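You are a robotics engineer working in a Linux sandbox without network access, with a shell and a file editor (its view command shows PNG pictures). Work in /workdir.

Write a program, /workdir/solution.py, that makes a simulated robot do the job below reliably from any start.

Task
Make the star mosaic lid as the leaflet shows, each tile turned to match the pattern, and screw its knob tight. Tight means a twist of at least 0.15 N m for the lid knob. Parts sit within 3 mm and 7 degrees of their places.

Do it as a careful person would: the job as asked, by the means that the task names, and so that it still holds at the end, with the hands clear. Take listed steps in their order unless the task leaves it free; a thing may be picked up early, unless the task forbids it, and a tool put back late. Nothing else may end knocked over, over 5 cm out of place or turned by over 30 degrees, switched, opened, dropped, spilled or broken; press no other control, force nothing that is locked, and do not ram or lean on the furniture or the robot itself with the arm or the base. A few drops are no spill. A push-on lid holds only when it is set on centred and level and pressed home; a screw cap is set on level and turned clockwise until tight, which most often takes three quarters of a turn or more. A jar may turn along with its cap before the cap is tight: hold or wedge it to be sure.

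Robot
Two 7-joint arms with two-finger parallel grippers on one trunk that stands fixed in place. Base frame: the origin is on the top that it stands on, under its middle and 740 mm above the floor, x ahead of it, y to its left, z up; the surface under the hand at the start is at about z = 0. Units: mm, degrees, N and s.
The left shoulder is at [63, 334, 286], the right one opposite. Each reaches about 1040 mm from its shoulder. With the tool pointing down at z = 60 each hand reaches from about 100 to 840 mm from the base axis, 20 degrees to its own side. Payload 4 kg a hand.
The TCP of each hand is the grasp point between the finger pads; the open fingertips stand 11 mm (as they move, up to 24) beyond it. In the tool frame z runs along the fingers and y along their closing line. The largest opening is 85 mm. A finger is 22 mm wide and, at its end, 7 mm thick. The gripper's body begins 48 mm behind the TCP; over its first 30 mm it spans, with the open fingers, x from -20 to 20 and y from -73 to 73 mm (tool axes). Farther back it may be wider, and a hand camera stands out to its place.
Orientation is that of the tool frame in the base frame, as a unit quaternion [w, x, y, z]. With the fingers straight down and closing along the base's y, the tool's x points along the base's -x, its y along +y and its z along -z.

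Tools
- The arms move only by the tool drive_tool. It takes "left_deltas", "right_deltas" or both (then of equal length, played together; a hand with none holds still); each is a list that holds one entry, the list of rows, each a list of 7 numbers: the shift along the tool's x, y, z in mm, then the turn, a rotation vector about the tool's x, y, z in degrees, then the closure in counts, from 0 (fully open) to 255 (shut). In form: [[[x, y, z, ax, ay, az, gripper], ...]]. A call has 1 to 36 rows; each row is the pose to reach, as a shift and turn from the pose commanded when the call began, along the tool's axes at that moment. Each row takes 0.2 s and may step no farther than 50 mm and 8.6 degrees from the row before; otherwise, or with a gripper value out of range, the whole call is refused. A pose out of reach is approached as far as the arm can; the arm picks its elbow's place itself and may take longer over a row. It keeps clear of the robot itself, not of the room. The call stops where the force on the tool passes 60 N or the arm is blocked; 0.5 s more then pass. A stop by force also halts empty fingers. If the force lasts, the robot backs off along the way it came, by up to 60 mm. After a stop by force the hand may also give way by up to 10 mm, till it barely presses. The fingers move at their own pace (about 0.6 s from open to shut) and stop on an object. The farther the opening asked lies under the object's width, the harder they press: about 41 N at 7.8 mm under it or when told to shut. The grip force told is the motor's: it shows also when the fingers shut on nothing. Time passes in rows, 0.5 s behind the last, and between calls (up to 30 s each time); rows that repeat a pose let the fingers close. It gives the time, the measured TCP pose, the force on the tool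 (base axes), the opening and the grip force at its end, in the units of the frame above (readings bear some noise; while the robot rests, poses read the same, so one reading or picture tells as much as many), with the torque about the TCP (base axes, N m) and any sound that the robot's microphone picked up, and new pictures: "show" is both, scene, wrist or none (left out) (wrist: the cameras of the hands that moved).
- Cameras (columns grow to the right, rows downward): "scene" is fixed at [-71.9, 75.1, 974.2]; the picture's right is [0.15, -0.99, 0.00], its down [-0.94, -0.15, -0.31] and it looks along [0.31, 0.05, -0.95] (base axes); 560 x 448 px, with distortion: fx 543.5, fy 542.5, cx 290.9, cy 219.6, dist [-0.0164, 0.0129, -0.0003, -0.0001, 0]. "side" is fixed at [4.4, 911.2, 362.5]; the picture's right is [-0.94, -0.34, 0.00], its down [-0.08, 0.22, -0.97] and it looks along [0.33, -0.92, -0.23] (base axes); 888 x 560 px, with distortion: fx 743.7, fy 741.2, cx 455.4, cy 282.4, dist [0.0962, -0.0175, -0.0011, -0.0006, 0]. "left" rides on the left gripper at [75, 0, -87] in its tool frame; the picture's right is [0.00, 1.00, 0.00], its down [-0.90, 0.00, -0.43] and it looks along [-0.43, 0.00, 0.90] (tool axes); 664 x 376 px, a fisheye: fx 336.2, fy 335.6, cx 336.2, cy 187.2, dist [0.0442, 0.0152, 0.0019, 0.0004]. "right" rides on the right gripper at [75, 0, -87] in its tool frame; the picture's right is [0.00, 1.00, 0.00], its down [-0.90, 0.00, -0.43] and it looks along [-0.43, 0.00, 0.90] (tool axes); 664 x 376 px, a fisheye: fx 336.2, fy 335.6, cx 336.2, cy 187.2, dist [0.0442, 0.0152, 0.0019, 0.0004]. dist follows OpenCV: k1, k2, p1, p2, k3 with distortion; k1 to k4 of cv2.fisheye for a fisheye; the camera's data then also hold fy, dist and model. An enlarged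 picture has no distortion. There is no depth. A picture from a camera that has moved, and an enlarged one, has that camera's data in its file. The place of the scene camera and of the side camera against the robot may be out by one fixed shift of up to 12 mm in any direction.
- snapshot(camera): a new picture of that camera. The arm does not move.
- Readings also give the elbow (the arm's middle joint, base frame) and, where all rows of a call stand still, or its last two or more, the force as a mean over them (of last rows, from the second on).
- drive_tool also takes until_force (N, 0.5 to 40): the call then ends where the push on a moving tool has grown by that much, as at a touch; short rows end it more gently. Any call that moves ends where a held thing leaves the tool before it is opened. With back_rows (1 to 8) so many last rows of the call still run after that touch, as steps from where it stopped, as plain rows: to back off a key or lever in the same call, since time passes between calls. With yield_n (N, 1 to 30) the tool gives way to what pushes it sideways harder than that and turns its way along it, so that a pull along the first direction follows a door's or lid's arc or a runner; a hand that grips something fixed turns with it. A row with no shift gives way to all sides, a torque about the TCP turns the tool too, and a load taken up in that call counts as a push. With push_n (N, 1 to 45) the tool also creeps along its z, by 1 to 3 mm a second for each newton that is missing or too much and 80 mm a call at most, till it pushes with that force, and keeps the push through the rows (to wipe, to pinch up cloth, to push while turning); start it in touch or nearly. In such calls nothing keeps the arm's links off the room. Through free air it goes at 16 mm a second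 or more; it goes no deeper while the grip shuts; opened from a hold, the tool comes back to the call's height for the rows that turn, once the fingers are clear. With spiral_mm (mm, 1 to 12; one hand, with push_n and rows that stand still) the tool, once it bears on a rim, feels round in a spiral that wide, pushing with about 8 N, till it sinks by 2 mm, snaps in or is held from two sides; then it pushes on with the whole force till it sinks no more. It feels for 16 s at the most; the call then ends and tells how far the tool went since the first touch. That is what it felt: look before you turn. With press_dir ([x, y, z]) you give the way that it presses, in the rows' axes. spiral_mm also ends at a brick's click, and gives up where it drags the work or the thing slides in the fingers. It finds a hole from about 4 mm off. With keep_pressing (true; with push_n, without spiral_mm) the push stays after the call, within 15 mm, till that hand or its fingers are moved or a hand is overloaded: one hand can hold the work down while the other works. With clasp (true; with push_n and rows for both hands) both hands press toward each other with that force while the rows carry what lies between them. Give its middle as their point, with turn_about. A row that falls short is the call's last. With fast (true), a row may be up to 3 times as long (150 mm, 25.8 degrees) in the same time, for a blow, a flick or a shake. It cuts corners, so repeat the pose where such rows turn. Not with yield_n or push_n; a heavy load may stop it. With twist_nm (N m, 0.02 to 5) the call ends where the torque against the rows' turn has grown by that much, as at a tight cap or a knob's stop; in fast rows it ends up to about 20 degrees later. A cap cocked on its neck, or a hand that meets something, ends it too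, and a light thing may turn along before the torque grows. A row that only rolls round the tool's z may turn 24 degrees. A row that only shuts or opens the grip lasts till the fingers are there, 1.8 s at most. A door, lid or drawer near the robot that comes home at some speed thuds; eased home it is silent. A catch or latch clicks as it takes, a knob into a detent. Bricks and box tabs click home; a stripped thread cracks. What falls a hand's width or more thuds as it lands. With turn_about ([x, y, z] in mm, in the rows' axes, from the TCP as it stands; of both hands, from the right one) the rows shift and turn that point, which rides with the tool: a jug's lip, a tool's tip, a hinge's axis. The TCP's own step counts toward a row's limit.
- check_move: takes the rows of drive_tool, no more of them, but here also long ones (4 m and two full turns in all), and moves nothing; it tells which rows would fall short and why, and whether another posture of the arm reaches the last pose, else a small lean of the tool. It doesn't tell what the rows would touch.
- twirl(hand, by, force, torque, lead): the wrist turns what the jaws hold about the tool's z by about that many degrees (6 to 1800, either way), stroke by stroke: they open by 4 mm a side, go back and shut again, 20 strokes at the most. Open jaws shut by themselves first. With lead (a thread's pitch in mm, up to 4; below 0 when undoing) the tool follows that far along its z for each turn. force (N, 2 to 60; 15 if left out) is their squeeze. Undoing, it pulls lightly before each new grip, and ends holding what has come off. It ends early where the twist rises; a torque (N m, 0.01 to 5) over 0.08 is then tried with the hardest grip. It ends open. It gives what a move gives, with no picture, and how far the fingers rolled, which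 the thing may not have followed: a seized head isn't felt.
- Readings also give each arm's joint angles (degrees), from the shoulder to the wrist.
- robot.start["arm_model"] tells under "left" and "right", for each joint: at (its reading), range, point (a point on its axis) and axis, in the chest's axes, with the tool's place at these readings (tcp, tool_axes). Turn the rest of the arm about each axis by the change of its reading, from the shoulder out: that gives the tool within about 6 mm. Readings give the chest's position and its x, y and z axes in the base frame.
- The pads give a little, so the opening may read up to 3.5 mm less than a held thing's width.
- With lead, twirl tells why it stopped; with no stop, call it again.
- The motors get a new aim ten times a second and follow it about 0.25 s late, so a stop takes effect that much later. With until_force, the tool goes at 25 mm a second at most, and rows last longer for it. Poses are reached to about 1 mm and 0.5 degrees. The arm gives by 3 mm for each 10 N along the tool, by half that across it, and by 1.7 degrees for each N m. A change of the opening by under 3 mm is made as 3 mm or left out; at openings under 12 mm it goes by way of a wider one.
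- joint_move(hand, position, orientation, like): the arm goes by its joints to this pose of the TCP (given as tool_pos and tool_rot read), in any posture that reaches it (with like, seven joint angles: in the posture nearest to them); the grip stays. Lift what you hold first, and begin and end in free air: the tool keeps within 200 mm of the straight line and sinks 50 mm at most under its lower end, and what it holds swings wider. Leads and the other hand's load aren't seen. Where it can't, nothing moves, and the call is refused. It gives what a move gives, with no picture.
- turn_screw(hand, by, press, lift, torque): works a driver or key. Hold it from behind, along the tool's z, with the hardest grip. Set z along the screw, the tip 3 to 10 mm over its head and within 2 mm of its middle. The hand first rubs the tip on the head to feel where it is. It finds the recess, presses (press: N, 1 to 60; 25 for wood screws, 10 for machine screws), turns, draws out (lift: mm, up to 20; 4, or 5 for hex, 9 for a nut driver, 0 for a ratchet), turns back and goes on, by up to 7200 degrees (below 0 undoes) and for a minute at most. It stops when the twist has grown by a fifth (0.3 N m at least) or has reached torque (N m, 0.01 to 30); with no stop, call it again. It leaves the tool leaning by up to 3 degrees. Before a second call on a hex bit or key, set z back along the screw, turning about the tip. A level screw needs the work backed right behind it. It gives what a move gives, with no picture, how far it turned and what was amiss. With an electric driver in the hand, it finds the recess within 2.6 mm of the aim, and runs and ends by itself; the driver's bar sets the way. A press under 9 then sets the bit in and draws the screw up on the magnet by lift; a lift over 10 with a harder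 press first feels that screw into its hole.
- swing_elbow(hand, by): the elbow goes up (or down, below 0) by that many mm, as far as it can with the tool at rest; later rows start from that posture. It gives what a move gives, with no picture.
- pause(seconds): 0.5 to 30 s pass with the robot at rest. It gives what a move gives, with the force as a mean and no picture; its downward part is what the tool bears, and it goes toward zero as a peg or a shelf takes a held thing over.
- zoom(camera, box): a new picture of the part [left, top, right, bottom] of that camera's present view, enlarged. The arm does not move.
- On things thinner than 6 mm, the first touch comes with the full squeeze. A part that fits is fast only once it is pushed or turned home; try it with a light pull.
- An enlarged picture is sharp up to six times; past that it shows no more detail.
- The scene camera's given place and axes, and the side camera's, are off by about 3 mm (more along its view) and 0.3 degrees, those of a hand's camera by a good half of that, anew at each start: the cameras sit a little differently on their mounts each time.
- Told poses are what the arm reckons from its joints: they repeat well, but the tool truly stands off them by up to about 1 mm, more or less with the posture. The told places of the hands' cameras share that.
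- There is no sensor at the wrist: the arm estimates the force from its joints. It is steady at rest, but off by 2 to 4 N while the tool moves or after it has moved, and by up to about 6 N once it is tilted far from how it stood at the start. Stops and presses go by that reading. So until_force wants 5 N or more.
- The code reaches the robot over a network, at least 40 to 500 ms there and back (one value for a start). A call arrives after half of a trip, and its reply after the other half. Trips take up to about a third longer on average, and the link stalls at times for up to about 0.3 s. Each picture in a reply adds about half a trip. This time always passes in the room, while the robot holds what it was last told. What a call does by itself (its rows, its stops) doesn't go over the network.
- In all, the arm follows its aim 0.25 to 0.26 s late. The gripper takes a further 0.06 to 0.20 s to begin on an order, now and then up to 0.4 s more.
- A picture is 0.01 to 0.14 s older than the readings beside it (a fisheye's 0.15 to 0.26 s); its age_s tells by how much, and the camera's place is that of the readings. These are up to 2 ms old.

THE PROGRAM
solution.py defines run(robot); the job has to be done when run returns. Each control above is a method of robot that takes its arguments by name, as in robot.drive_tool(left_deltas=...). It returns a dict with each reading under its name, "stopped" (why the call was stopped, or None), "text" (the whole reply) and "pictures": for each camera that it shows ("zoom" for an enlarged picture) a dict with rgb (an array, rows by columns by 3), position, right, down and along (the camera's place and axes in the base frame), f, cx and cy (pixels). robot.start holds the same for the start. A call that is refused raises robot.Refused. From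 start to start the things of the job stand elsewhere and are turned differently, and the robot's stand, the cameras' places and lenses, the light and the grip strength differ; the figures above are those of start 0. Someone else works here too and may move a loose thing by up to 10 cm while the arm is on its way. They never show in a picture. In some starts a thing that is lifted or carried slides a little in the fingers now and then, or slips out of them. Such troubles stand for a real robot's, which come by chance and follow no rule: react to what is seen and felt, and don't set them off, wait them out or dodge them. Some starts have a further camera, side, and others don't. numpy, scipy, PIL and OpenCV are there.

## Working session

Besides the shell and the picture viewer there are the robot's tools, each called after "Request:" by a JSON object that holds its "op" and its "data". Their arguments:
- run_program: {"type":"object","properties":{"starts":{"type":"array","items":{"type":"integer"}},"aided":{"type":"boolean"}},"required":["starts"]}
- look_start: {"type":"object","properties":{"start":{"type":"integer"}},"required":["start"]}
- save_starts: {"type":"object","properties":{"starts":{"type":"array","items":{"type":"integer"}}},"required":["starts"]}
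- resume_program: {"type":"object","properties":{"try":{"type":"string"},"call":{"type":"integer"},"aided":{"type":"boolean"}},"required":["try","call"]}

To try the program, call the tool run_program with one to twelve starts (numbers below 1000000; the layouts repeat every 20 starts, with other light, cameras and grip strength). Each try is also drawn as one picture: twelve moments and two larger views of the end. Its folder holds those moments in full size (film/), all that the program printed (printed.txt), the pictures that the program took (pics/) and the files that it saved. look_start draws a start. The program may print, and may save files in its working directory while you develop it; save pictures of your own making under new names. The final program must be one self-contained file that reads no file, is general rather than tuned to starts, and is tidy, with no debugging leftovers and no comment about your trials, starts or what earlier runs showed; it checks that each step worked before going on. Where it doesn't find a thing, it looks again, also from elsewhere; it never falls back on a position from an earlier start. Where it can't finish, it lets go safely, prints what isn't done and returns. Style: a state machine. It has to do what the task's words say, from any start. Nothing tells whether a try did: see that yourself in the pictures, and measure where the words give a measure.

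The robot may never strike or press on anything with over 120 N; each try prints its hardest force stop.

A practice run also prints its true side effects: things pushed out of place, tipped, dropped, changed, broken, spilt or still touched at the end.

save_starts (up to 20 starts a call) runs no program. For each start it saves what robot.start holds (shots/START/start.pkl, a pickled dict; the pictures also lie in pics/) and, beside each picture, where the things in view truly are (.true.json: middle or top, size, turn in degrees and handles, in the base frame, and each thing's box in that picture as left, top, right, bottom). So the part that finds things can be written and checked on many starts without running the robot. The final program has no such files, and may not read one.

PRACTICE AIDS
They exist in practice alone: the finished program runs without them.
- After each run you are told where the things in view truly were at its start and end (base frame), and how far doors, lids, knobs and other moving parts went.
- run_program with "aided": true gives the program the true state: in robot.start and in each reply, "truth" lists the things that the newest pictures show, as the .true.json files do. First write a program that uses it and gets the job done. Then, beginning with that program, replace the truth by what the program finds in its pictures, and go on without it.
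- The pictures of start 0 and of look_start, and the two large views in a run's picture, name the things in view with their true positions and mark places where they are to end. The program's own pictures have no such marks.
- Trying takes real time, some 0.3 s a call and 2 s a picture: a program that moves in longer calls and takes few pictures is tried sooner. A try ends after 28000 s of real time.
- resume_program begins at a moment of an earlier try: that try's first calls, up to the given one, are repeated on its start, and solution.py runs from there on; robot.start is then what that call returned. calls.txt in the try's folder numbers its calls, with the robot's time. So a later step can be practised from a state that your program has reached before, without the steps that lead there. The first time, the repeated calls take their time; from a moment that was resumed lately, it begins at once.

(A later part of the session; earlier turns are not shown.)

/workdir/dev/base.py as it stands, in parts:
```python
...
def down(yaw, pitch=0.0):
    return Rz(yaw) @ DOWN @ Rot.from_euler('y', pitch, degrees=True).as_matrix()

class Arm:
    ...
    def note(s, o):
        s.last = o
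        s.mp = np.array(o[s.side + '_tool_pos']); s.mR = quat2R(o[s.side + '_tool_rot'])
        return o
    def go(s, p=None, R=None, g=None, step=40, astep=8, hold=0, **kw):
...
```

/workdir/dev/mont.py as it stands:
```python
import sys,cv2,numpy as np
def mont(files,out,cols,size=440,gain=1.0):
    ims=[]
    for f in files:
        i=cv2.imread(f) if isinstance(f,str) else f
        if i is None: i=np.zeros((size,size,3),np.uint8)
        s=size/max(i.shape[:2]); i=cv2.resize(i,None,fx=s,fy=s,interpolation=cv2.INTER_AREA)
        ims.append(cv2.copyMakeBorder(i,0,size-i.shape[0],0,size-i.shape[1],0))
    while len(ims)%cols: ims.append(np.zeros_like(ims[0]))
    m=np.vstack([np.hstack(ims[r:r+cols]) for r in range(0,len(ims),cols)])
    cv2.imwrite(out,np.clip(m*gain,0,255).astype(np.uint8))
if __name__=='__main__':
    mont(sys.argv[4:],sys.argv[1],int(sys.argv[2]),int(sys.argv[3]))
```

View /workdir/pics/m.png

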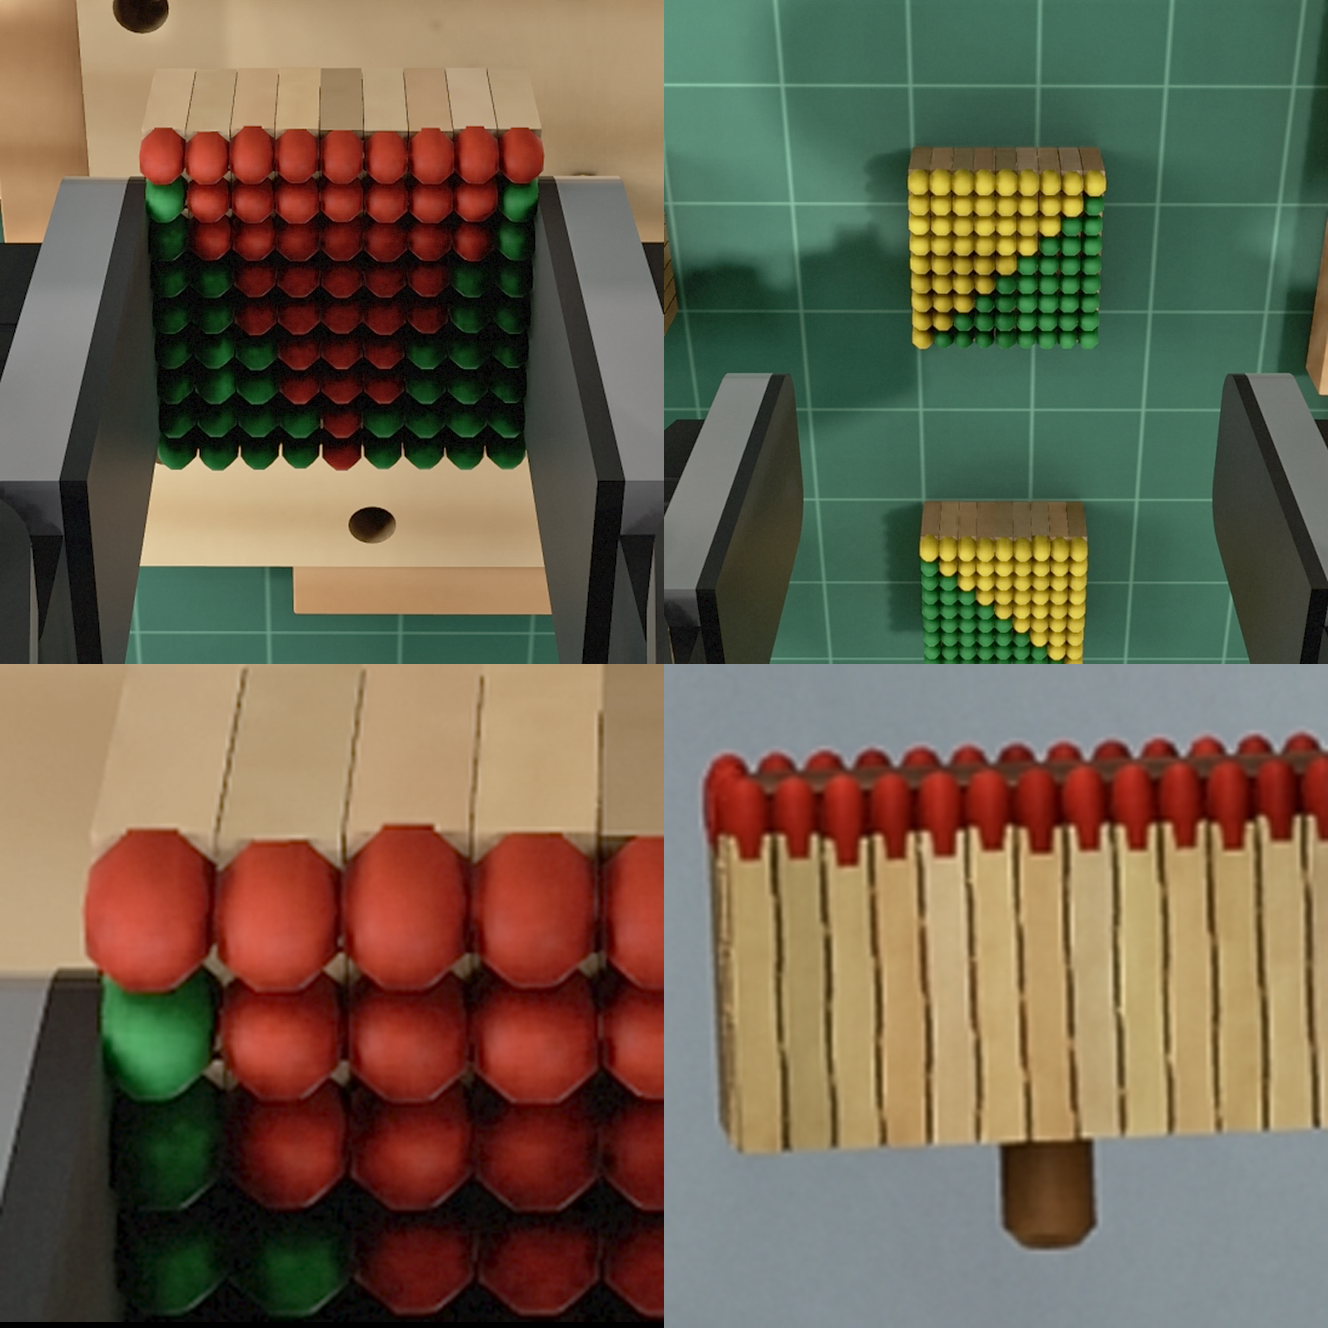

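```bash
cd /workdir; mkdir -p src; cat > dev/v0.py <<'E'
import numpy as np, cv2, pickle
from scipy.spatial.transform import Rotation
from scipy.optimize import least_squares
def frame(p=(0,0,0), R=None):
    T=np.eye(4); T[:3,3]=p
    if R is not None: T[:3,:3]=R
    return T
def spin(v): return Rotation.from_rotvec(v,degrees=True).as_matrix()
def twist(v): return frame(v[:3],spin(v[3:]))
def untwist(T): return np.r_[T[:3,3],Rotation.from_matrix(T[:3,:3]).as_rotvec(degrees=True)]
def place(x,y,z,yaw=0): return frame((x,y,z),spin((0,0,yaw)))
def carry(T,P): return np.asarray(P,float)@T[:3,:3].T+T[:3,3]
inv=np.linalg.inv
class View:
    def __init__(s,pic,mount=np.eye(4)):
        s.img=pic['rgb'].astype(np.float32)
        axes=Rotation.from_matrix(np.column_stack([pic['right'],pic['down'],pic['along']])).as_matrix()
        s.told=frame(pic['position'],axes); s.pose=s.told@mount
        s.f=pic['f']; s.c=np.array([pic['cx'],pic['cy']])
    def project(s,P):
        Q=carry(inv(s.pose),P); return s.c+s.f*Q[...,:2]/Q[...,2:]
    def sample(s,uv,img=None):
        img=s.img if img is None else img
        sh=uv.shape[:-1]; m=uv.reshape(-1,sh[-1],2).astype(np.float32)
        return cv2.remap(img,m,None,cv2.INTER_LINEAR,borderMode=cv2.BORDER_REPLICATE).reshape(*sh,-1)
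    def inside(s,uv,m=3):
        h,w=s.img.shape[:2]
        return (uv[...,0]>m)&(uv[...,1]>m)&(uv[...,0]<w-1-m)&(uv[...,1]<h-1-m)
def ring(c,r,n,a0=0,a1=360):
    a=np.radians(a0+(np.arange(n)+.5)*(a1-a0)/n); d=np.c_[np.cos(a),np.sin(a),0*a]
    return np.asarray(c,float)+r*d, np.c_[-d[:,1],d[:,0],0*a]
def line(a,b,n):
    a,b=np.array(a,float),np.array(b,float); t=(np.arange(n)+.5)[:,None]/n
    return a+t*(b-a), np.tile((b-a)/np.linalg.norm(b-a),(n,1))
def join(parts): return tuple(np.concatenate(x) for x in zip(*parts))
def find_edges(view,P,D,reach):
    u=view.project(P); t=view.project(P+0.2*D)-u; t/=np.linalg.norm(t,axis=1,keepdims=True)+1e-9
    n=np.c_[t[:,1],-t[:,0]]
    k=np.arange(-reach-2,reach+3)
    prof=sum(view.sample(u[:,None]+k[None,:,None]*n[:,None]+j*t[:,None]) for j in (-1.5,0,1.5))/3
    g=np.linalg.norm(prof[:,2:]-prof[:,:-2],axis=2)
    lev=np.linalg.norm(prof[:,2:]+prof[:,:-2],axis=2)/2+25
    peak=(g[:,1:-1]>=g[:,2:])&(g[:,1:-1]>g[:,:-2])
    sc=np.minimum(g/lev,0.6)[:,1:-1]*peak*np.exp(-.5*(k[2:-2]/(0.7*reach))**2)
    i=sc.argmax(1); r=np.arange(len(P)); a,b,c=g[r,i],g[r,i+1],g[r,i+2]
    off=k[i+2]+np.clip(.5*(a-c)/np.minimum(a-2*b+c,-1e-6),-.5,.5)
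    w=np.clip((sc[r,i]-.03)/.12,0,1)*view.inside(u,reach/2)
    return u,n,off,w
def fit(view,outline,T,sigma,reaches=(10,6,4,3,2,2)):
    T0=T.copy(); sigma=np.array(sigma,float)
    for reach in reaches:
        P,D=outline(carry(inv(T),view.pose[:3,3]))
        u,n,off,w=find_edges(view,carry(T,P),D@T[:3,:3].T,reach)
        J=np.stack([((view.project(carry(T@twist(.1*e),P))-u)*n).sum(1)/.1 for e in np.eye(6)],1)
        gone=untwist(inv(T0)@T); x=np.zeros(6)
        for _ in range(4):
            k=w/(1+((off-J@x)/(0.25*reach))**2)
            H=J.T@(J*k[:,None])+np.diag(1/sigma**2)
            x=np.linalg.solve(H,J.T@(k*off)-gone/sigma**2)
        T=T@twist(x)
    res=off-J@x
    return T,dict(u=u,n=n,off=off,w=w,res=res,P=P,good=float((w*(abs(res)<1.2)).sum()/max(1,view.inside(u).sum())))
def show(view,info,gamma=.6,s=1):
    im=(255*(view.img/255)**gamma).astype(np.uint8)[:,:,::-1].copy()
    im=cv2.resize(im,None,fx=s,fy=s,interpolation=cv2.INTER_CUBIC)
    for u,w,r in zip(info['u'],info['w'],info['res']):
        cv2.circle(im,tuple(int(16*((v+.5)*s-.5)) for v in u),16,(255,255,255) if w>.3 and abs(r)<1.2 else (255,0,255),-1,cv2.LINE_AA,4)
    return im
def load(f): return pickle.load(open(f,'rb'))
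E
cat > dev/t_cal.py <<'E'
import sys; sys.path.insert(0,'dev')
from v0 import *
np.set_printoptions(precision=2,suppress=True,linewidth=160)
HOLES=[carry(place(0,0,0,a),(52.5,y,0)) for a in (0,90,180,270) for y in (39.25,-24.75)]
def blank(eye):
    parts=[ring(h,3.3,20) for h in HOLES]
    for a in (0,90,180,270):
        T=place(0,0,0,a); parts.append(line(carry(T,(60,-60,0)),carry(T,(60,60,0)),30))
    return join(parts)
for s,B0 in [(3,(272,25)),(13,(272,25)),(15,(272,75)),(17,(272,25))]:
    C=[];Tl=[];hs=[]
    for k in range(13):
        v=View(load(f'runs/004_start{s}/cal{k}.pkl')['pic'])
        best=None
        for dx in (-3,0,3):
          for dy in (-3,0,3):
            T,info=fit(v,blank,place(B0[0]+dx,B0[1]+dy,37,0),[5,5,3,1,1,2],(8,6,4,3,2,2))
            if best is None or info['good']>best[1]['good']: best=T,info
        T,info=best
        C.append(inv(T)@v.pose); Tl.append(v.told)
        if s==3: print(k,untwist(T),round(info['good'],2), 'hole res',np.median(info['res'][:160]).round(2),'edge',np.median(info['res'][160:]).round(2))
        if s==3 and k==0: cv2.imwrite('pics/m.png',show(v,info))
    def res(x,full=False):
        B=place(*B0,37)@twist(x[:6]); E=twist(x[6:])
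        r=np.array([untwist(inv(B)@t@E@inv(c)) for t,c in zip(Tl,C)])
        return r if full else (r*[1,1,1,3,3,3]).ravel()
    x=least_squares(res,np.zeros(12)).x
    print('start',s,'B',x[:6],'E',x[6:]); print(res(x,True).T)
E
python3 dev/t_cal.py
```

```text
0 [274.96  23.13  36.99  -0.03  -0.03   0.02] 0.99 hole res 0.25 edge 0.03
1 [274.86  22.71  37.02  -0.19  -0.     0.01] 1.0 hole res 0.3 edge 0.03
2 [272.88  21.02  36.66  -0.21   0.07   0.14] 1.0 hole res 0.25 edge 0.06
3 [271.22  22.41  37.09  -0.05  -0.11   0.11] 0.99 hole res 0.28 edge 0.04
4 [270.4   24.09  37.17  -0.04  -0.18   0.11] 1.0 hole res 0.23 edge 0.04
5 [270.62  25.93  37.35  -0.13  -0.2    0.13] 1.0 hole res 0.28 edge 0.04
6 [270.87  25.59  37.09  -0.09  -0.14   0.05] 1.0 hole res 0.3 edge 0.01
7 [271.43  22.34  37.29  -0.07  -0.02  -0.08] 0.88 hole res 0.27 edge 0.04
8 [274.74  22.91  36.94  -0.18  -0.11  -0.08] 1.0 hole res 0.25 edge 0.06
9 [273.98  22.54  35.91  -0.22   0.05   0.05] 1.0 hole res 0.25 edge 0.05
10 [275.42  23.18  38.06  -0.18  -0.03  -0.01] 1.0 hole res 0.25 edge 0.06
11 [275.06  23.52  37.29  -0.15  -0.03  -0.  ] 0.99 hole res 0.24 edge 0.0
12 [274.53  22.99  36.65  -0.13   0.1    0.09] 0.99 hole res 0.25 edge 0.02
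start 3 B [ 0.76 -0.63  2.03 -0.14 -0.09  0.18] E [ 1.18 -1.31 -2.73 -0.08  0.08 -0.11]
[[ 0.08  0.1  -0.34 -0.08  0.16 -0.02  0.12  0.2  -0.05 -0.03  0.03  0.18 -0.35]
 [ 0.23 -0.16 -0.82  0.16  0.19  0.12 -0.26  0.02 -0.07 -0.29  0.2   0.6   0.08]
 [-0.02  0.   -0.35  0.07  0.15  0.33  0.06  0.3  -0.13 -0.47  0.17  0.26 -0.37]
 [ 0.14 -0.02 -0.11  0.    0.02 -0.02  0.02 -0.02 -0.02 -0.01 -0.06  0.02  0.04]
 [-0.02  0.    0.07 -0.05 -0.05 -0.03  0.03  0.04 -0.11  0.05 -0.03 -0.02  0.1 ]
 [-0.02 -0.03  0.1   0.07  0.07  0.09  0.01 -0.12 -0.12 -0.01 -0.05 -0.05  0.05]]
start 13 B [ 0.2  -0.36  2.49 -0.12  0.01  0.02] E [-1.64 -0.86  0.69  0.11 -0.03  0.1 ]
[[-0.06 -0.25  0.18  0.08 -0.16  0.2  -0.24  0.15  0.14 -0.1  -0.03  0.03  0.06]
 [-0.17 -0.22  0.1   0.23 -0.03  0.13 -0.05 -0.14 -0.02 -0.18  0.19  0.    0.14]
 [-0.06  0.31  0.21  0.08  0.24  0.08  0.01  0.13 -0.27 -0.32 -0.11 -0.14 -0.14]
 [ 0.05 -0.06  0.03  0.01  0.    0.01 -0.01  0.02 -0.01 -0.03 -0.02  0.    0.  ]
 [ 0.    0.03 -0.02  0.   -0.01  0.01  0.03 -0.01 -0.07  0.02  0.03 -0.02  0.  ]
 [-0.01 -0.01  0.03  0.04  0.03  0.06  0.03 -0.04 -0.07 -0.02  0.01 -0.03 -0.04]]
start 15 B [-0.1   0.17  2.23 -0.05 -0.02 -0.02] E [-1.32  0.86  1.57 -0.11  0.24 -0.02]
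[[ 0.05 -0.1  -0.05 -0.12  0.03 -0.07  0.1  -0.02 -0.04  0.14  0.17 -0.29  0.19]
 [ 0.18 -0.15 -0.06  0.07  0.12 -0.04 -0.14 -0.05  0.25 -0.18 -0.09  0.02  0.07]
 [ 0.12 -0.08 -0.06 -0.24  0.23  0.04 -0.13  0.13  0.26 -0.15 -0.05  0.11 -0.18]
 [ 0.04 -0.01  0.01  0.01  0.02  0.01 -0.05 -0.03  0.02  0.02 -0.05  0.01  0.02]
 [-0.03  0.03  0.   -0.01 -0.    0.01 -0.02  0.05 -0.11 -0.01  0.    0.01  0.07]
 [ 0.01 -0.    0.02  0.02  0.01  0.02 -0.01 -0.04 -0.03  0.    0.02  0.   -0.02]]
start 17 B [-0.15 -0.33  3.26 -0.01  0.06 -0.02] E [-0.04  1.01  0.85 -0.07 -0.1   0.1 ]
[[-0.01 -0.28  0.2   0.08  0.05 -0.09 -0.18 -0.03  0.01  0.09  0.11  0.04  0.01]
 [-0.07 -0.21  0.03 -0.05  0.3   0.03 -0.16  0.02  0.22 -0.01 -0.17 -0.04  0.13]
 [ 0.34  0.08  0.04 -0.17  0.16 -0.08 -0.3   0.31 -0.18  0.15 -0.26 -0.14  0.06]
 [ 0.05 -0.07  0.02  0.02  0.02 -0.02 -0.05  0.   -0.    0.   -0.01  0.    0.02]
 [ 0.02  0.   -0.03 -0.03 -0.02 -0.01  0.    0.08 -0.1   0.03 -0.   -0.01  0.06]
 [ 0.   -0.    0.04  0.03  0.04  0.03 -0.01 -0.07 -0.07  0.05 -0.04  0.01 -0.01]]
```

```bash
cd /workdir; cat >> dev/v0.py <<'E'
def topview(view,c,z,hx,hy,res):
    xs=c[0]+hx-np.arange(int(2*hx/res))*res; ys=c[1]+hy-np.arange(int(2*hy/res))*res
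    X,Y=np.meshgrid(xs,ys,indexing='ij')
    return view.sample(view.project(np.dstack([X,Y,np.full_like(X,z)])))
E
python3 - <<'E'
import sys; sys.path.insert(0,'dev')
from v0 import *
from mont import mont
v=View(load('runs/002_start3/zbars.pkl')['pic'])
t=topview(v,(275,230),58.5,14,60,0.1)
a=(255*(t/255)**.7).astype(np.uint8)[:,:,::-1]
v=View(load('runs/002_start3/zknob.pkl')['pic'])
b=cv2.resize((255*(v.img/255)**.5).astype(np.uint8)[290:440,120:520,::-1],None,fx=3,fy=3,interpolation=cv2.INTER_CUBIC)
c=np.hstack([cv2.resize((255*(cv2.imread(f'runs/004_start15/{n}.png')/255)**.5).astype(np.uint8)[100:500,130:530],(400,400)) for n in ['over_collar','over_knob','held_knob']])
cv2.imwrite('pics/m.png',np.vstack([a,b,c]))
red=t[...,0]-1.5*t[...,1]
prof=red.clip(0).mean(1); print(np.round(prof[::5]))
for row in (np.argmax(prof[:140]),140+np.argmax(prof[140:])):
    p=red[row-8:row+8].clip(0).mean(0); F=np.abs(np.fft.rfft((p-p.mean())*np.hanning(len(p)),65536)); k=np.argmax(F[1200:3000])+1200
    print(row,'pitch',65536/k*.1,'extent',np.where(p>10)[0][[0,-1]])
E
```

```text
[ 0.  0.  0.  0.  0.  0.  0.  0.  0.  0.  0. 11. 50. 70. 70. 57. 17.  5.
  5.  5.  5.  4.  2.  3.  4.  5.  5.  4.  2.  2.  4.  5.  5.  4.  5. 32.
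 66. 75. 76. 70. 50. 23.  2.  0.  0.  0.  0.  0.  0.  1.  0.  1.  1.  0.
  3.  0.]
68 pitch 3.137194830062231 extent [  89 1147]
189 pitch 3.137194830062231 extent [  90 1147]
```

View /workdir/pics/m.png

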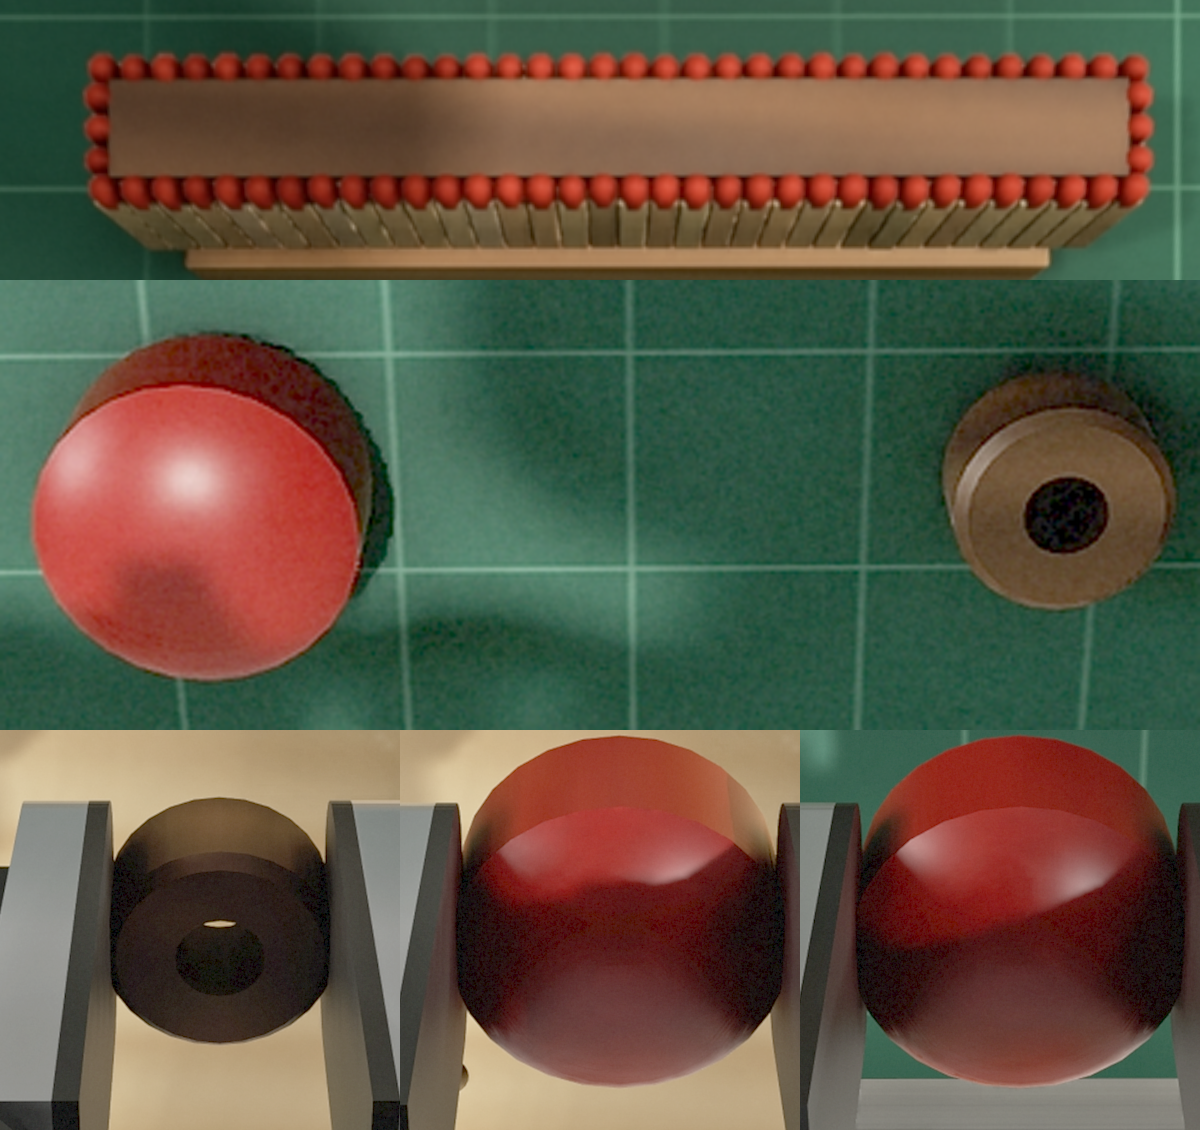

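```bash
cd /workdir; cat >> dev/v0.py <<'E'
HOLES=np.array([carry(place(0,0,0,a),(52.5,y,0)) for a in (0,90,180,270) for y in (39.25,-24.75)])
def blank(eye):
    parts=[ring(h,3.35,20) for h in HOLES]
    for a in (0,90,180,270):
        T=place(0,0,0,a); parts.append(line(carry(T,(60,-60,0)),carry(T,(60,60,0)),30))
    return join(parts)
def heads(C,r,h,eye,n=10):
    s=np.array([r,r,h]); v=(eye-C)/s; v/=np.linalg.norm(v,axis=1,keepdims=True)
    a=np.cross(v,(1e-4,0,1)); a/=np.linalg.norm(a,axis=1,keepdims=True); b=np.cross(a,v)
    t=(np.arange(n)+.5)*2*np.pi/n
    Q=a[:,None]*np.cos(t)[:,None]+b[:,None]*np.sin(t)[:,None]
    D=(b[:,None]*np.cos(t)[:,None]-a[:,None]*np.sin(t)[:,None])*s
    k=Q[...,2]>0.02
    return (C[:,None]+Q*s)[k],D[k]/np.linalg.norm(D[k],axis=1,keepdims=True)
def foot(hx,hy,eye,step=1.0):
    out=[]
    for sx in (1,-1):
        if sx*eye[0]>hx+12: out.append(line((sx*hx,-hy,0),(sx*hx,hy,0),int(2*hy/step)))
        if sx*eye[1]>hy+12: out.append(line((-hx,sx*hy,0),(hx,sx*hy,0),int(2*hx/step)))
    return out
G=(np.arange(9)-4)*30/9
PAR=dict(r=1.6,h=2.3,top=14,half=15,pitch=1)
def tile(eye):
    C=np.array([(x*PAR['pitch'],y*PAR['pitch'],PAR['top']-PAR['h']) for x in G for y in G])
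    return join([heads(C,PAR['r'],PAR['h'],eye)]+foot(PAR['half'],PAR['half'],eye))
def arcs(eye,rings):
    a=np.degrees(np.arctan2(eye[1],eye[0]))
    return join([ring((0,0,z),r,n,a+a0,a+a1) for r,z,a0,a1,n in rings])
KN=dict(r=12.95,h=14.0); CO=dict(r=8.95,c=1.0,b=3.5,t=8.0)
def knob(eye): return arcs(eye,[(KN['r'],0,-65,65,40),(KN['r'],KN['h'],0,360,100)])
def collar(eye): return arcs(eye,[(CO['r'],CO['c'],-70,70,40),(CO['r'],10-CO['c'],110,250,40),(CO['b'],10,0,360,30),(CO['t'],10,-70,70,20)])
def calib(s,B0):
    C=[];Tl=[]
    for k in range(13):
        v=View(load(f'runs/004_start{s}/cal{k}.pkl')['pic'])
        T,info=max((fit(v,blank,place(B0[0]+dx,B0[1]+dy,37,0),[5,5,3,1,1,2],(8,6,4,3,2,2)) for dx in (-3,0,3) for dy in (-3,0,3)),key=lambda r:r[1]['good'])
        C.append(inv(T)@v.pose); Tl.append(v.told)
    def res(x):
        B=place(*B0,39)@twist(x[:6]); E=twist(x[6:])
        r=np.array([untwist(inv(B)@t@E@inv(c)) for t,c in zip(Tl,C)])
        return np.r_[(r*[1,1,1,3,3,3]).ravel(),x[2]*10]
    x=least_squares(res,np.zeros(12)).x
    return place(*B0,39)@twist(x[:6]),twist(x[6:])
def tool(ex,side='right'):
    q=ex[side+'_tool_rot']; return frame(ex[side+'_tool_pos'],Rotation.from_quat([*q[1:],q[0]]).as_matrix())
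E
cat > dev/t_fit.py <<'E'
import sys,os; sys.path.insert(0,'dev')
from v0 import *
from mont import mont
np.set_printoptions(precision=2,suppress=True,linewidth=160)
if not os.path.exists('dev/cal.pkl'):
    pickle.dump({s:calib(s,B0) for s,B0 in [(3,(272,25)),(13,(272,25)),(15,(272,75)),(17,(272,25))]},open('dev/cal.pkl','wb'))
cal=load('dev/cal.pkl'); ims=[]
for s in (3,13,15,17):
    B,E=cal[s]
    for name,mod in [('centre',tile),('corner',tile),('point',tile),('collar',collar),('knob',knob)]:
        out=[]
        for st in ('pre','grip','held','over'):
            d=load(f'runs/004_start{s}/{st}_{name}.pkl'); v=View(d['pic'],E); tl=tool(d['extra'])
            if st in('pre','grip'): T0=place(*tl[:2,3],27)
            else: T0=tl@rel
            T,info=max((fit(v,mod,T0@place(dx,dy,0),[2,2,2,.3,1,1 if mod is tile else .01],(5,4,3,2,2)if st=='pre' else (10,7,5,3,3,2)) for dx in (-.8,0,.8) for dy in ((-.8,0,.8) if st=='pre' else (0,))),key=lambda r:r[1]['good'])
            rel=inv(tl)@T
            r=untwist(inv(frame((0,0,0),np.diag([-1,1,-1])))@rel)
            out.append(f"{st} {untwist(T)[2:] if st=='pre' else r[[0,1,2,4,5]]} z{T[2,3]:.1f} {info['good']:.2f}")
            if s==13 and st in('pre','over') and name!='centre': ims.append(show(v,info)[20:540,70:590])
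        print(s,name,' | '.join(out))
mont(ims,'pics/m.png',4,480)
E
python3 dev/t_fit.py
```

```text
3 centre pre [26.69 -0.1   0.49  0.29] z26.7 0.72 | grip [  1.03  -0.09 -30.63   0.23   0.09] z27.3 0.65 | held [  0.9   -0.17 -30.95   0.24   0.01] z68.8 0.65 | over [  0.99  -0.2  -30.83   0.23   0.05] z95.3 0.67
3 corner pre [26.86 -0.01  0.24  0.28] z26.9 0.85 | grip [  0.32  -0.26 -35.06   0.35  -0.06] z26.9 0.77 | held [  0.39  -0.25 -34.84   0.41   0.03] z65.1 0.78 | over [  0.06  -0.16 -34.87   0.33   0.11] z89.9 0.77
3 point pre [26.54 -0.09  0.36  0.34] z26.5 0.79 | grip [  1.2   -0.08 -31.04   0.28  -0.02] z26.9 0.77 | held [  1.12  -0.25 -31.3    0.38  -0.07] z68.9 0.75 | over [  1.28  -0.12 -31.06   0.37  -0.05] z94.3 0.74
3 collar pre [27.54 -0.02  0.59 -0.  ] z27.5 0.95 | grip [ -0.41  -0.05 -26.36   0.39  -0.11] z27.2 0.76 | held [ -0.56  -0.22 -26.53   0.43  -0.11] z74.1 0.90 | over [ -0.44  -0.18 -26.75   0.42  -0.11] z98.3 0.91
3 knob pre [26.08 -0.03 -0.36 -0.  ] z26.1 0.79 | grip [  0.1    0.01 -30.5   -0.05  -0.11] z25.9 0.64 | held [  0.6   -0.31 -30.52  -0.24  -0.11] z69.6 0.63 | over [  0.07  -0.01 -30.55   0.47  -0.12] z94.7 0.53
13 centre pre [26.79 -0.07  0.6   0.08] z26.8 0.70 | grip [  0.62  -0.49 -30.83   0.68  -0.15] z27.0 0.58 | held [  0.58  -0.39 -30.72   0.71   0.15] z69.4 0.64 | over [  0.28  -0.91 -31.02   0.84  -0.12] z94.0 0.59
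13 corner pre [27.45 -0.02  0.4   0.01] z27.5 0.80 | grip [  0.26  -0.42 -34.8    0.37   0.28] z26.8 0.72 | held [  0.51  -0.21 -35.08   0.48   0.34] z65.2 0.72 | over [  0.23  -0.91 -34.91   0.51   0.05] z89.9 0.69
13 point pre [26.6  -0.02  0.49  0.07] z26.6 0.77 | grip [  0.49  -0.53 -30.65   0.37  -0.02] z27.5 0.59 | held [  0.48  -0.54 -31.36   0.34   0.06] z69.2 0.65 | over [  0.83  -0.51 -31.11   0.28   0.09] z93.4 0.68
13 collar pre [27.32 -0.05  0.34 -0.  ] z27.3 0.89 | grip [  1.56  -0.45 -28.14  -0.7    0.11] z25.9 0.61 | held [  0.52  -0.58 -27.04   0.22   0.11] z73.6 0.86 | over [  0.57  -0.37 -27.22   0.16   0.11] z97.7 0.88
13 knob pre [25.71 -0.03 -1.12 -0.  ] z25.7 0.81 | grip [ -0.11  -0.48 -30.77  -0.05   0.11] z26.0 0.66 | held [ -0.61  -0.38 -30.27   0.56   0.11] z70.1 0.63 | over [  0.49  -0.26 -30.97   0.02   0.11] z93.6 0.57
15 centre pre [26.85  0.03  0.58  0.13] z26.9 0.74 | grip [ -0.37   0.25 -31.09   0.22  -0.07] z27.1 0.66 | held [ -0.55   0.12 -30.99   0.3   -0.07] z68.7 0.63 | over [  1.55  -0.12 -32.77  -0.8    0.08] z91.6 0.07
15 corner pre [26.55  0.06  0.3   0.05] z26.5 0.84 | grip [  0.32   0.17 -34.72   0.43  -0.08] z27.0 0.74 | held [  0.44   0.35 -35.1    0.57   0.08] z65.2 0.74 | over [  1.16   0.12 -35.02  -0.05  -0.07] z89.7 0.73
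15 point pre [26.92 -0.    0.54  0.1 ] z26.9 0.78 | grip [  0.4    0.38 -30.48   0.09   0.02] z27.0 0.70 | held [  0.36   0.1  -30.59   0.2    0.09] z69.9 0.70 | over [  0.37  -0.25 -30.61   0.31   0.03] z93.9 0.72
15 collar pre [27.7  -0.02  0.44 -0.  ] z27.7 0.96 | grip [ -0.    -0.08 -26.02   0.32  -0.11] z27.6 0.71 | held [ -0.5   -0.3  -26.24   0.26  -0.11] z73.8 0.89 | over [  0.17   0.03 -26.07   0.39  -0.11] z98.5 0.92
15 knob pre [24.53  0.02 -2.63  0.  ] z24.5 0.80 | grip [  0.23   0.14 -31.12  -0.22  -0.11] z25.8 0.58 | held [ -0.2    0.   -30.55   0.02  -0.11] z69.6 0.60 | over [  0.18   0.31 -30.71   0.37  -0.11] z94.0 0.51
17 centre pre [26.81 -0.01  0.71  0.08] z26.8 0.73 | grip [  0.65   0.07 -31.26  -0.02  -0.08] z26.9 0.65 | held [  0.21   0.58 -31.15   0.11   0.05] z69.2 0.66 | over [  0.98   0.   -31.39  -0.3   -0.02] z93.4 0.65
17 corner pre [26.82  0.05  0.46  0.06] z26.8 0.85 | grip [  0.41   0.25 -34.86   0.11  -0.01] z26.9 0.75 | held [  0.71   0.35 -34.75   0.2    0.12] z65.3 0.77 | over [  1.07   0.01 -35.12  -0.02   0.07] z89.5 0.75
17 point pre [26.86 -0.02  0.52  0.15] z26.9 0.82 | grip [  0.04   0.33 -31.05   0.04  -0.01] z27.0 0.71 | held [ -0.2    0.63 -30.96   0.19  -0.02] z69.4 0.70 | over [ -0.11   0.14 -31.05   0.14   0.03] z94.0 0.70
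17 collar pre [27.45 -0.02  0.42 -0.  ] z27.4 0.97 | grip [ -0.09   0.66 -26.25   0.41  -0.11] z27.4 0.78 | held [ -0.05   0.46 -26.16   0.42  -0.11] z74.0 0.94 | over [ -0.39   0.11 -26.6    0.47  -0.11] z98.4 0.94
17 knob pre [24.92 -0.02 -2.28 -0.  ] z24.9 0.80 | grip [  0.87   0.04 -32.    -1.48  -0.11] z24.7 0.55 | held [ -0.18   0.24 -30.63  -0.4   -0.12] z69.5 0.65 | over [ -0.85   0.03 -30.59   0.14  -0.11] z94.2 0.54
```

View /workdir/pics/m.png

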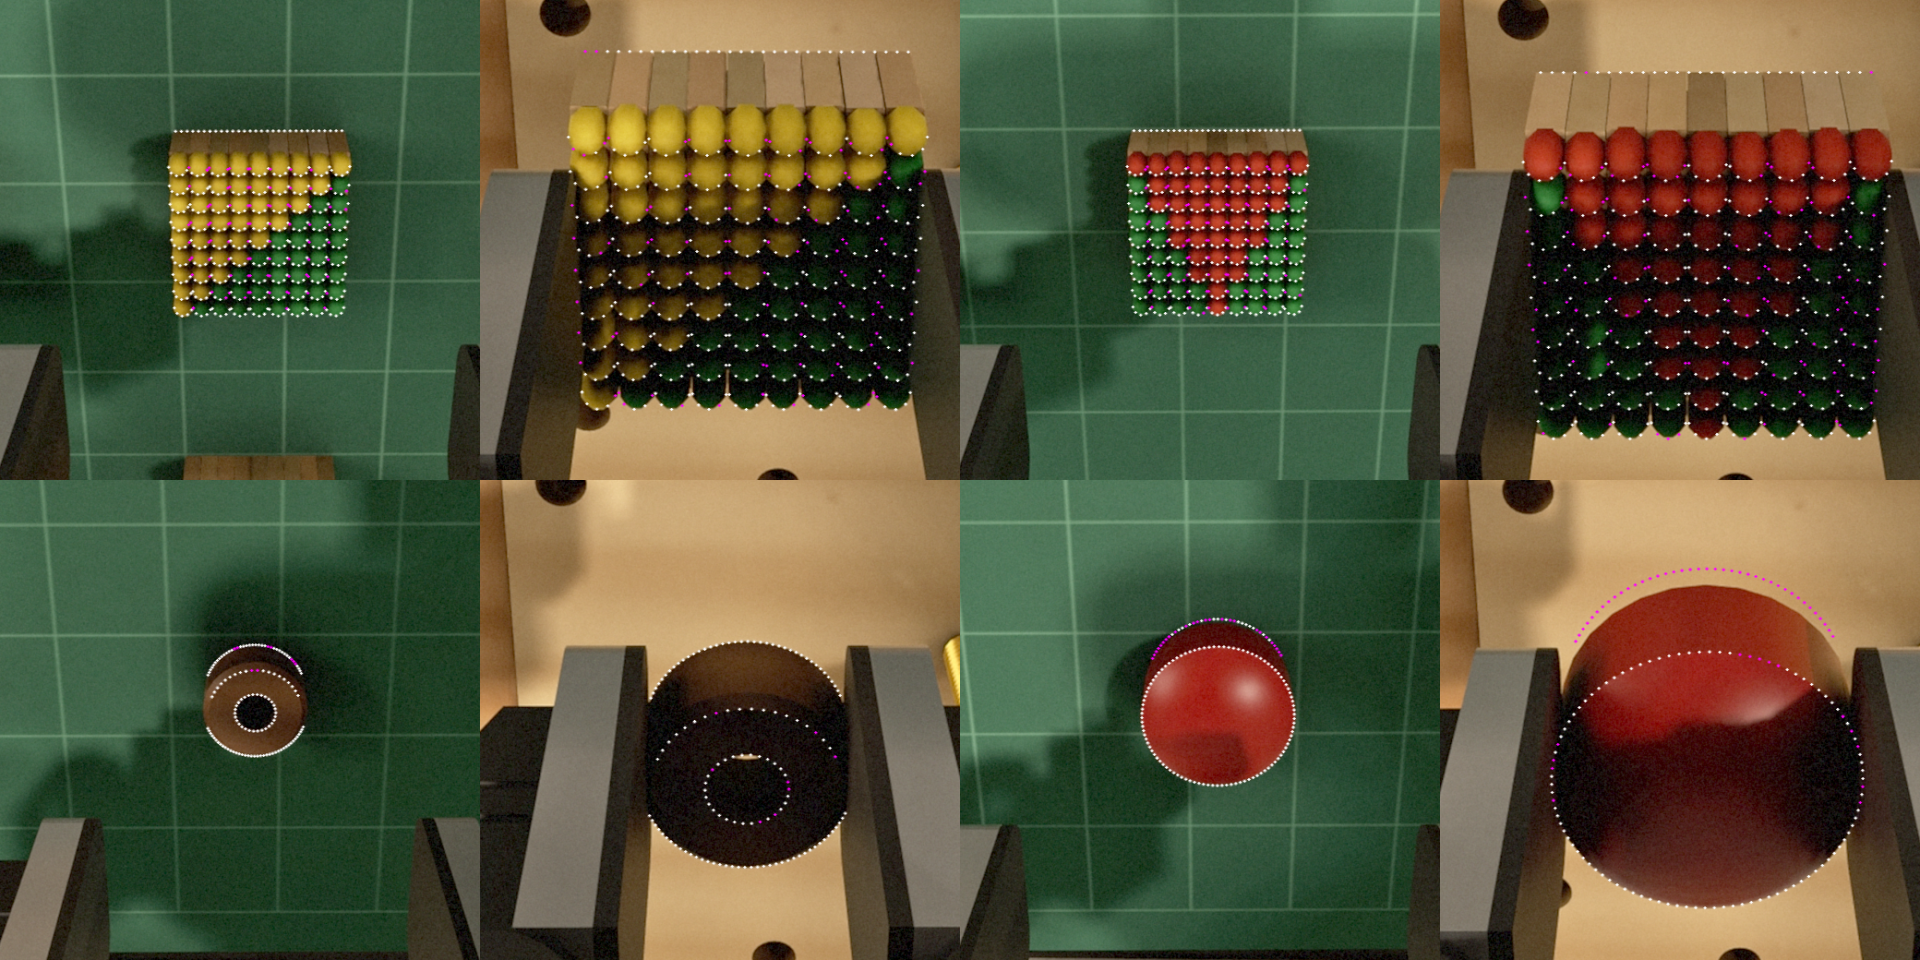

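```bash
cd /workdir; cat > dev/t_tune.py <<'E'
import sys,os; sys.path.insert(0,'dev')
import v0
from v0 import *
np.set_printoptions(precision=2,suppress=True,linewidth=160)
cal=load('dev/cal.pkl')
ms=[]
for k in range(13):
    d=load(f'runs/004_start3/cal{k}.pkl'); ms.append(untwist(inv(tool(d['extra']))@View(d['pic']).told))
print('mount',np.median(ms,0), spin(np.median(ms,0)[3:]).round(4))
def knob(eye): return arcs(eye,[(KN['r'],KN['c'],-65,65,40),(KN['r'],KN['h'],0,360,100)])
def ev(names,mod):
    out={}
    for st in ('pre','grip'):
        r=[]
        for s in (3,13,15,17):
            B,E=cal[s]
            for name in names:
                d=load(f'runs/004_start{s}/{st}_{name}.pkl'); v=View(d['pic'],E); tl=tool(d['extra']); T0=place(*tl[:2,3],27)
                T,info=max((fit(v,mod,T0@place(dx,0,0),[2,2,2,.3,1,1 if mod is tile else .01],(5,4,3,2,2)if st=='pre' else (10,7,5,3,3,2)) for dx in (-.5,.5)),key=lambda r:r[1]['good'])
                r.append([T[2,3]-27,untwist(T)[4],info['good']])
        out[st]=(np.median(r,0),np.std(r,0))
    return out
for r,h in [(1.6,2.3),(1.6,1.9),(1.6,2.7),(1.55,2.3),(1.65,2.3),(1.65,2.7),(1.6,3.1)]:
    PAR.update(r=r,h=h); print(r,h,ev(['centre','corner','point'],tile))
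PAR.update(r=1.6,h=2.3)
for top in (13.8,14.2,14.4):
    PAR.update(top=top); print('top',top,ev(['centre','corner','point'],tile))
for r,c,h in [(12.95,1,13),(12.95,0,12),(12.95,1.5,13.5),(13,1,13),(12.9,1,13),(12.95,1,13.3),(12.95,1,12.7)]:
    KN.update(r=r,c=c,h=h); print(KN,ev(['knob'],knob))
for r,c,b,t in [(8.95,1,3.5,8),(9,1,3.5,8),(8.95,.8,3.5,8.2),(8.95,1.2,3.5,7.8),(8.95,1,3.4,8),(8.95,1,3.6,8)]:
    CO.update(r=r,c=c,b=b,t=t); print(CO,ev(['collar'],collar))
E
python3 dev/t_tune.py | sed 's/array//g'
```

```text
mount [ 75.    -0.19 -87.4  -19.98 -19.98  88.35] [[ 0.   -0.9  -0.43]
 [ 1.    0.    0.  ]
 [ 0.   -0.43  0.9 ]]
1.6 2.3 {'pre': (([-0.16,  0.51,  0.77]), ([0.71, 0.53, 0.06])), 'grip': (([-0.04,  0.21,  0.71]), ([0.17, 0.14, 0.06]))}
1.6 1.9 {'pre': (([-0.55,  0.2 ,  0.78]), ([0.68, 0.54, 0.06])), 'grip': (([-0.4 ,  0.01,  0.74]), ([0.15, 0.13, 0.06]))}
1.6 2.7 {'pre': (([0.19, 0.78, 0.75]), ([0.68, 0.52, 0.05])), 'grip': (([0.3 , 0.4 , 0.67]), ([0.15, 0.14, 0.05]))}
1.55 2.3 {'pre': (([0.07, 0.68, 0.79]), ([0.68, 0.52, 0.06])), 'grip': (([0.17, 0.32, 0.67]), ([0.14, 0.12, 0.05]))}
1.65 2.3 {'pre': (([-0.43,  0.32,  0.76]), ([0.74, 0.55, 0.05])), 'grip': (([-0.2 ,  0.09,  0.73]), ([0.2 , 0.17, 0.07]))}
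1.65 2.7 {'pre': (([-0.12,  0.58,  0.74]), ([0.24, 0.13, 0.04])), 'grip': (([0.13, 0.28, 0.69]), ([0.18, 0.16, 0.05]))}
1.6 3.1 {'pre': (([0.46, 1.01, 0.72]), ([0.66, 0.51, 0.05])), 'grip': (([0.61, 0.54, 0.64]), ([0.14, 0.12, 0.04]))}
top 13.8 {'pre': (([0.25, 0.72, 0.77]), ([0.24, 0.13, 0.05])), 'grip': (([0.47, 0.42, 0.67]), ([0.2 , 0.19, 0.06]))}
top 14.2 {'pre': (([-0.6 ,  0.28,  0.78]), ([0.68, 0.53, 0.06])), 'grip': (([-0.49,  0.01,  0.73]), ([0.15, 0.13, 0.06]))}
top 14.4 {'pre': (([-1.02,  0.07,  0.78]), ([0.66, 0.54, 0.06])), 'grip': (([-0.99, -0.24,  0.74]), ([0.16, 0.12, 0.06]))}
{'r': 12.95, 'h': 13, 'c': 1} {'pre': (([-0.4, -1.2,  1. ]), ([0.2 , 0.09, 0.  ])), 'grip': (([-1.54, -1.59,  0.71]), ([0.15, 0.1 , 0.01]))}
{'r': 12.95, 'h': 12, 'c': 0} {'pre': (([ 0.58, -1.21,  1.  ]), ([0.2 , 0.09, 0.  ])), 'grip': (([-0.56, -1.6 ,  0.71]), ([0.15, 0.1 , 0.01]))}
{'r': 12.95, 'h': 13.5, 'c': 1.5} {'pre': (([-0.89, -1.2 ,  1.  ]), ([0.2 , 0.09, 0.  ])), 'grip': (([-2.05, -1.6 ,  0.71]), ([0.15, 0.1 , 0.02]))}
{'r': 13, 'h': 13, 'c': 1} {'pre': (([-0.95, -1.15,  1.  ]), ([0.2 , 0.09, 0.  ])), 'grip': (([-1.85, -1.52,  0.72]), ([0.15, 0.09, 0.  ]))}
{'r': 12.9, 'h': 13, 'c': 1} {'pre': (([ 0.16, -1.26,  1.  ]), ([0.19, 0.09, 0.  ])), 'grip': (([-1.22, -1.67,  0.69]), ([0.15, 0.11, 0.02]))}
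{'r': 12.95, 'h': 13.3, 'c': 1} {'pre': (([-0.91, -1.51,  0.99]), ([0.2 , 0.09, 0.  ])), 'grip': (([-2.1 , -1.92,  0.65]), ([0.79, 0.74, 0.03]))}
{'r': 12.95, 'h': 12.7, 'c': 1} {'pre': (([ 0.14, -0.86,  1.  ]), ([0.19, 0.09, 0.  ])), 'grip': (([-0.7 , -1.13,  0.79]), ([0.12, 0.09, 0.01]))}
{'r': 8.95, 'c': 1, 'b': 3.5, 't': 8} {'pre': (([0.48, 0.43, 0.95]), ([0.16, 0.1 , 0.03])), 'grip': (([0.34, 0.37, 0.74]), ([0.2 , 0.33, 0.08]))}
{'r': 9, 'c': 1, 'b': 3.5, 't': 8} {'pre': (([-0.22,  0.24,  0.96]), ([0.14, 0.09, 0.03])), 'grip': (([0.01, 0.15, 0.75]), ([0.14, 0.09, 0.07]))}
{'r': 8.95, 'c': 0.8, 'b': 3.5, 't': 8.2} {'pre': (([-0.79,  1.13,  0.95]), ([0.16, 0.09, 0.04])), 'grip': (([-0.49,  0.9 ,  0.71]), ([0.28, 0.1 , 0.06]))}
{'r': 8.95, 'c': 1.2, 'b': 3.5, 't': 7.8} {'pre': (([ 1.78, -0.73,  0.96]), ([0.14, 0.11, 0.03])), 'grip': (([ 1.02, -0.35,  0.61]), ([0.25, 0.39, 0.08]))}
{'r': 8.95, 'c': 1, 'b': 3.4, 't': 8} {'pre': (([0.6 , 0.22, 0.95]), ([0.14, 0.1 , 0.03])), 'grip': (([0.4 , 0.26, 0.76]), ([0.21, 0.22, 0.11]))}
{'r': 8.95, 'c': 1, 'b': 3.6, 't': 8} {'pre': (([0.52, 0.5 , 0.85]), ([0.16, 0.1 , 0.04])), 'grip': (([0.39, 0.4 , 0.6 ]), ([0.21, 0.29, 0.04]))}
```

```bash
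cd /workdir; cat > dev/ex4.py <<'E'
def run(robot):
    L, R = Arm(robot, 'left'), Arm(robot, 'right')
    L.go([330, 380, 300])
    rng = np.random.default_rng(0)
    log = []
    def rows(A, pts, **kw):
        rr = [[*map(float, A.R.T @ (np.array(p) - A.p)), 0, 0, 0, 0] for p in pts]
        o = A.note(robot.drive_tool(**{A.side + '_deltas': [rr]}, **kw)); A.p = np.array(pts[-1], float); return o
    def err(A, t, Rt): return np.r_[A.mp - t, Rot.from_matrix(A.mR @ Rt.T).as_rotvec(degrees=True)]
    for mode in ['direct', 'detour', 'detour_slow', 'dither', 'up']:
        for k in range(6):
            t = np.array([272, 25, 130]) + rng.uniform(-30, 30, 3) * [1, 1, .3]; Rt = down(rng.choice([0, -90]))
            R.go(t + [0, 0, 10], Rt); R.go(t, hold=1)
            e = [err(R, t, Rt)]
            R.note(robot.pause(seconds=0.5)); e.append(err(R, t, Rt))
            for it in range(4):
                c = R.p - e[-1][:3]
                if mode == 'direct': rows(R, [c, c])
                if mode == 'detour': rows(R, [c + [2, 2, 2], c, c])
                if mode == 'detour_slow': rows(R, [c + np.array([2, 2, 2]) * s for s in (1, .7, .4, .2, .1, 0, 0)])
                if mode == 'dither': rows(R, [c + np.array([1, 1, 1]) * s for s in (1.5, -1, .7, -.5, .3, 0, 0)])
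                if mode == 'up': rows(R, [c + [0, 0, 3], c, c])
                e.append(err(R, t, Rt))
            log.append((mode, np.array(e)))
    for step in (0.5, 2, 6):
        for k in range(2):
            t = np.array([272, 25, 160.]) + rng.uniform(-30, 30, 3) * [1, 1, 0]; R.go(t, down(0), hold=1); e = []
            for i in range(10):
                R.go(R.p - [0, 0, step]); e.append(err(R, R.p, R.R))
            log.append((f'descend{step}', np.array(e)))
    pickle.dump(log, open('log.pkl', 'wb'))
E
cat dev/base.py dev/ex4.py > solution.py
```

```text
(no output)
```

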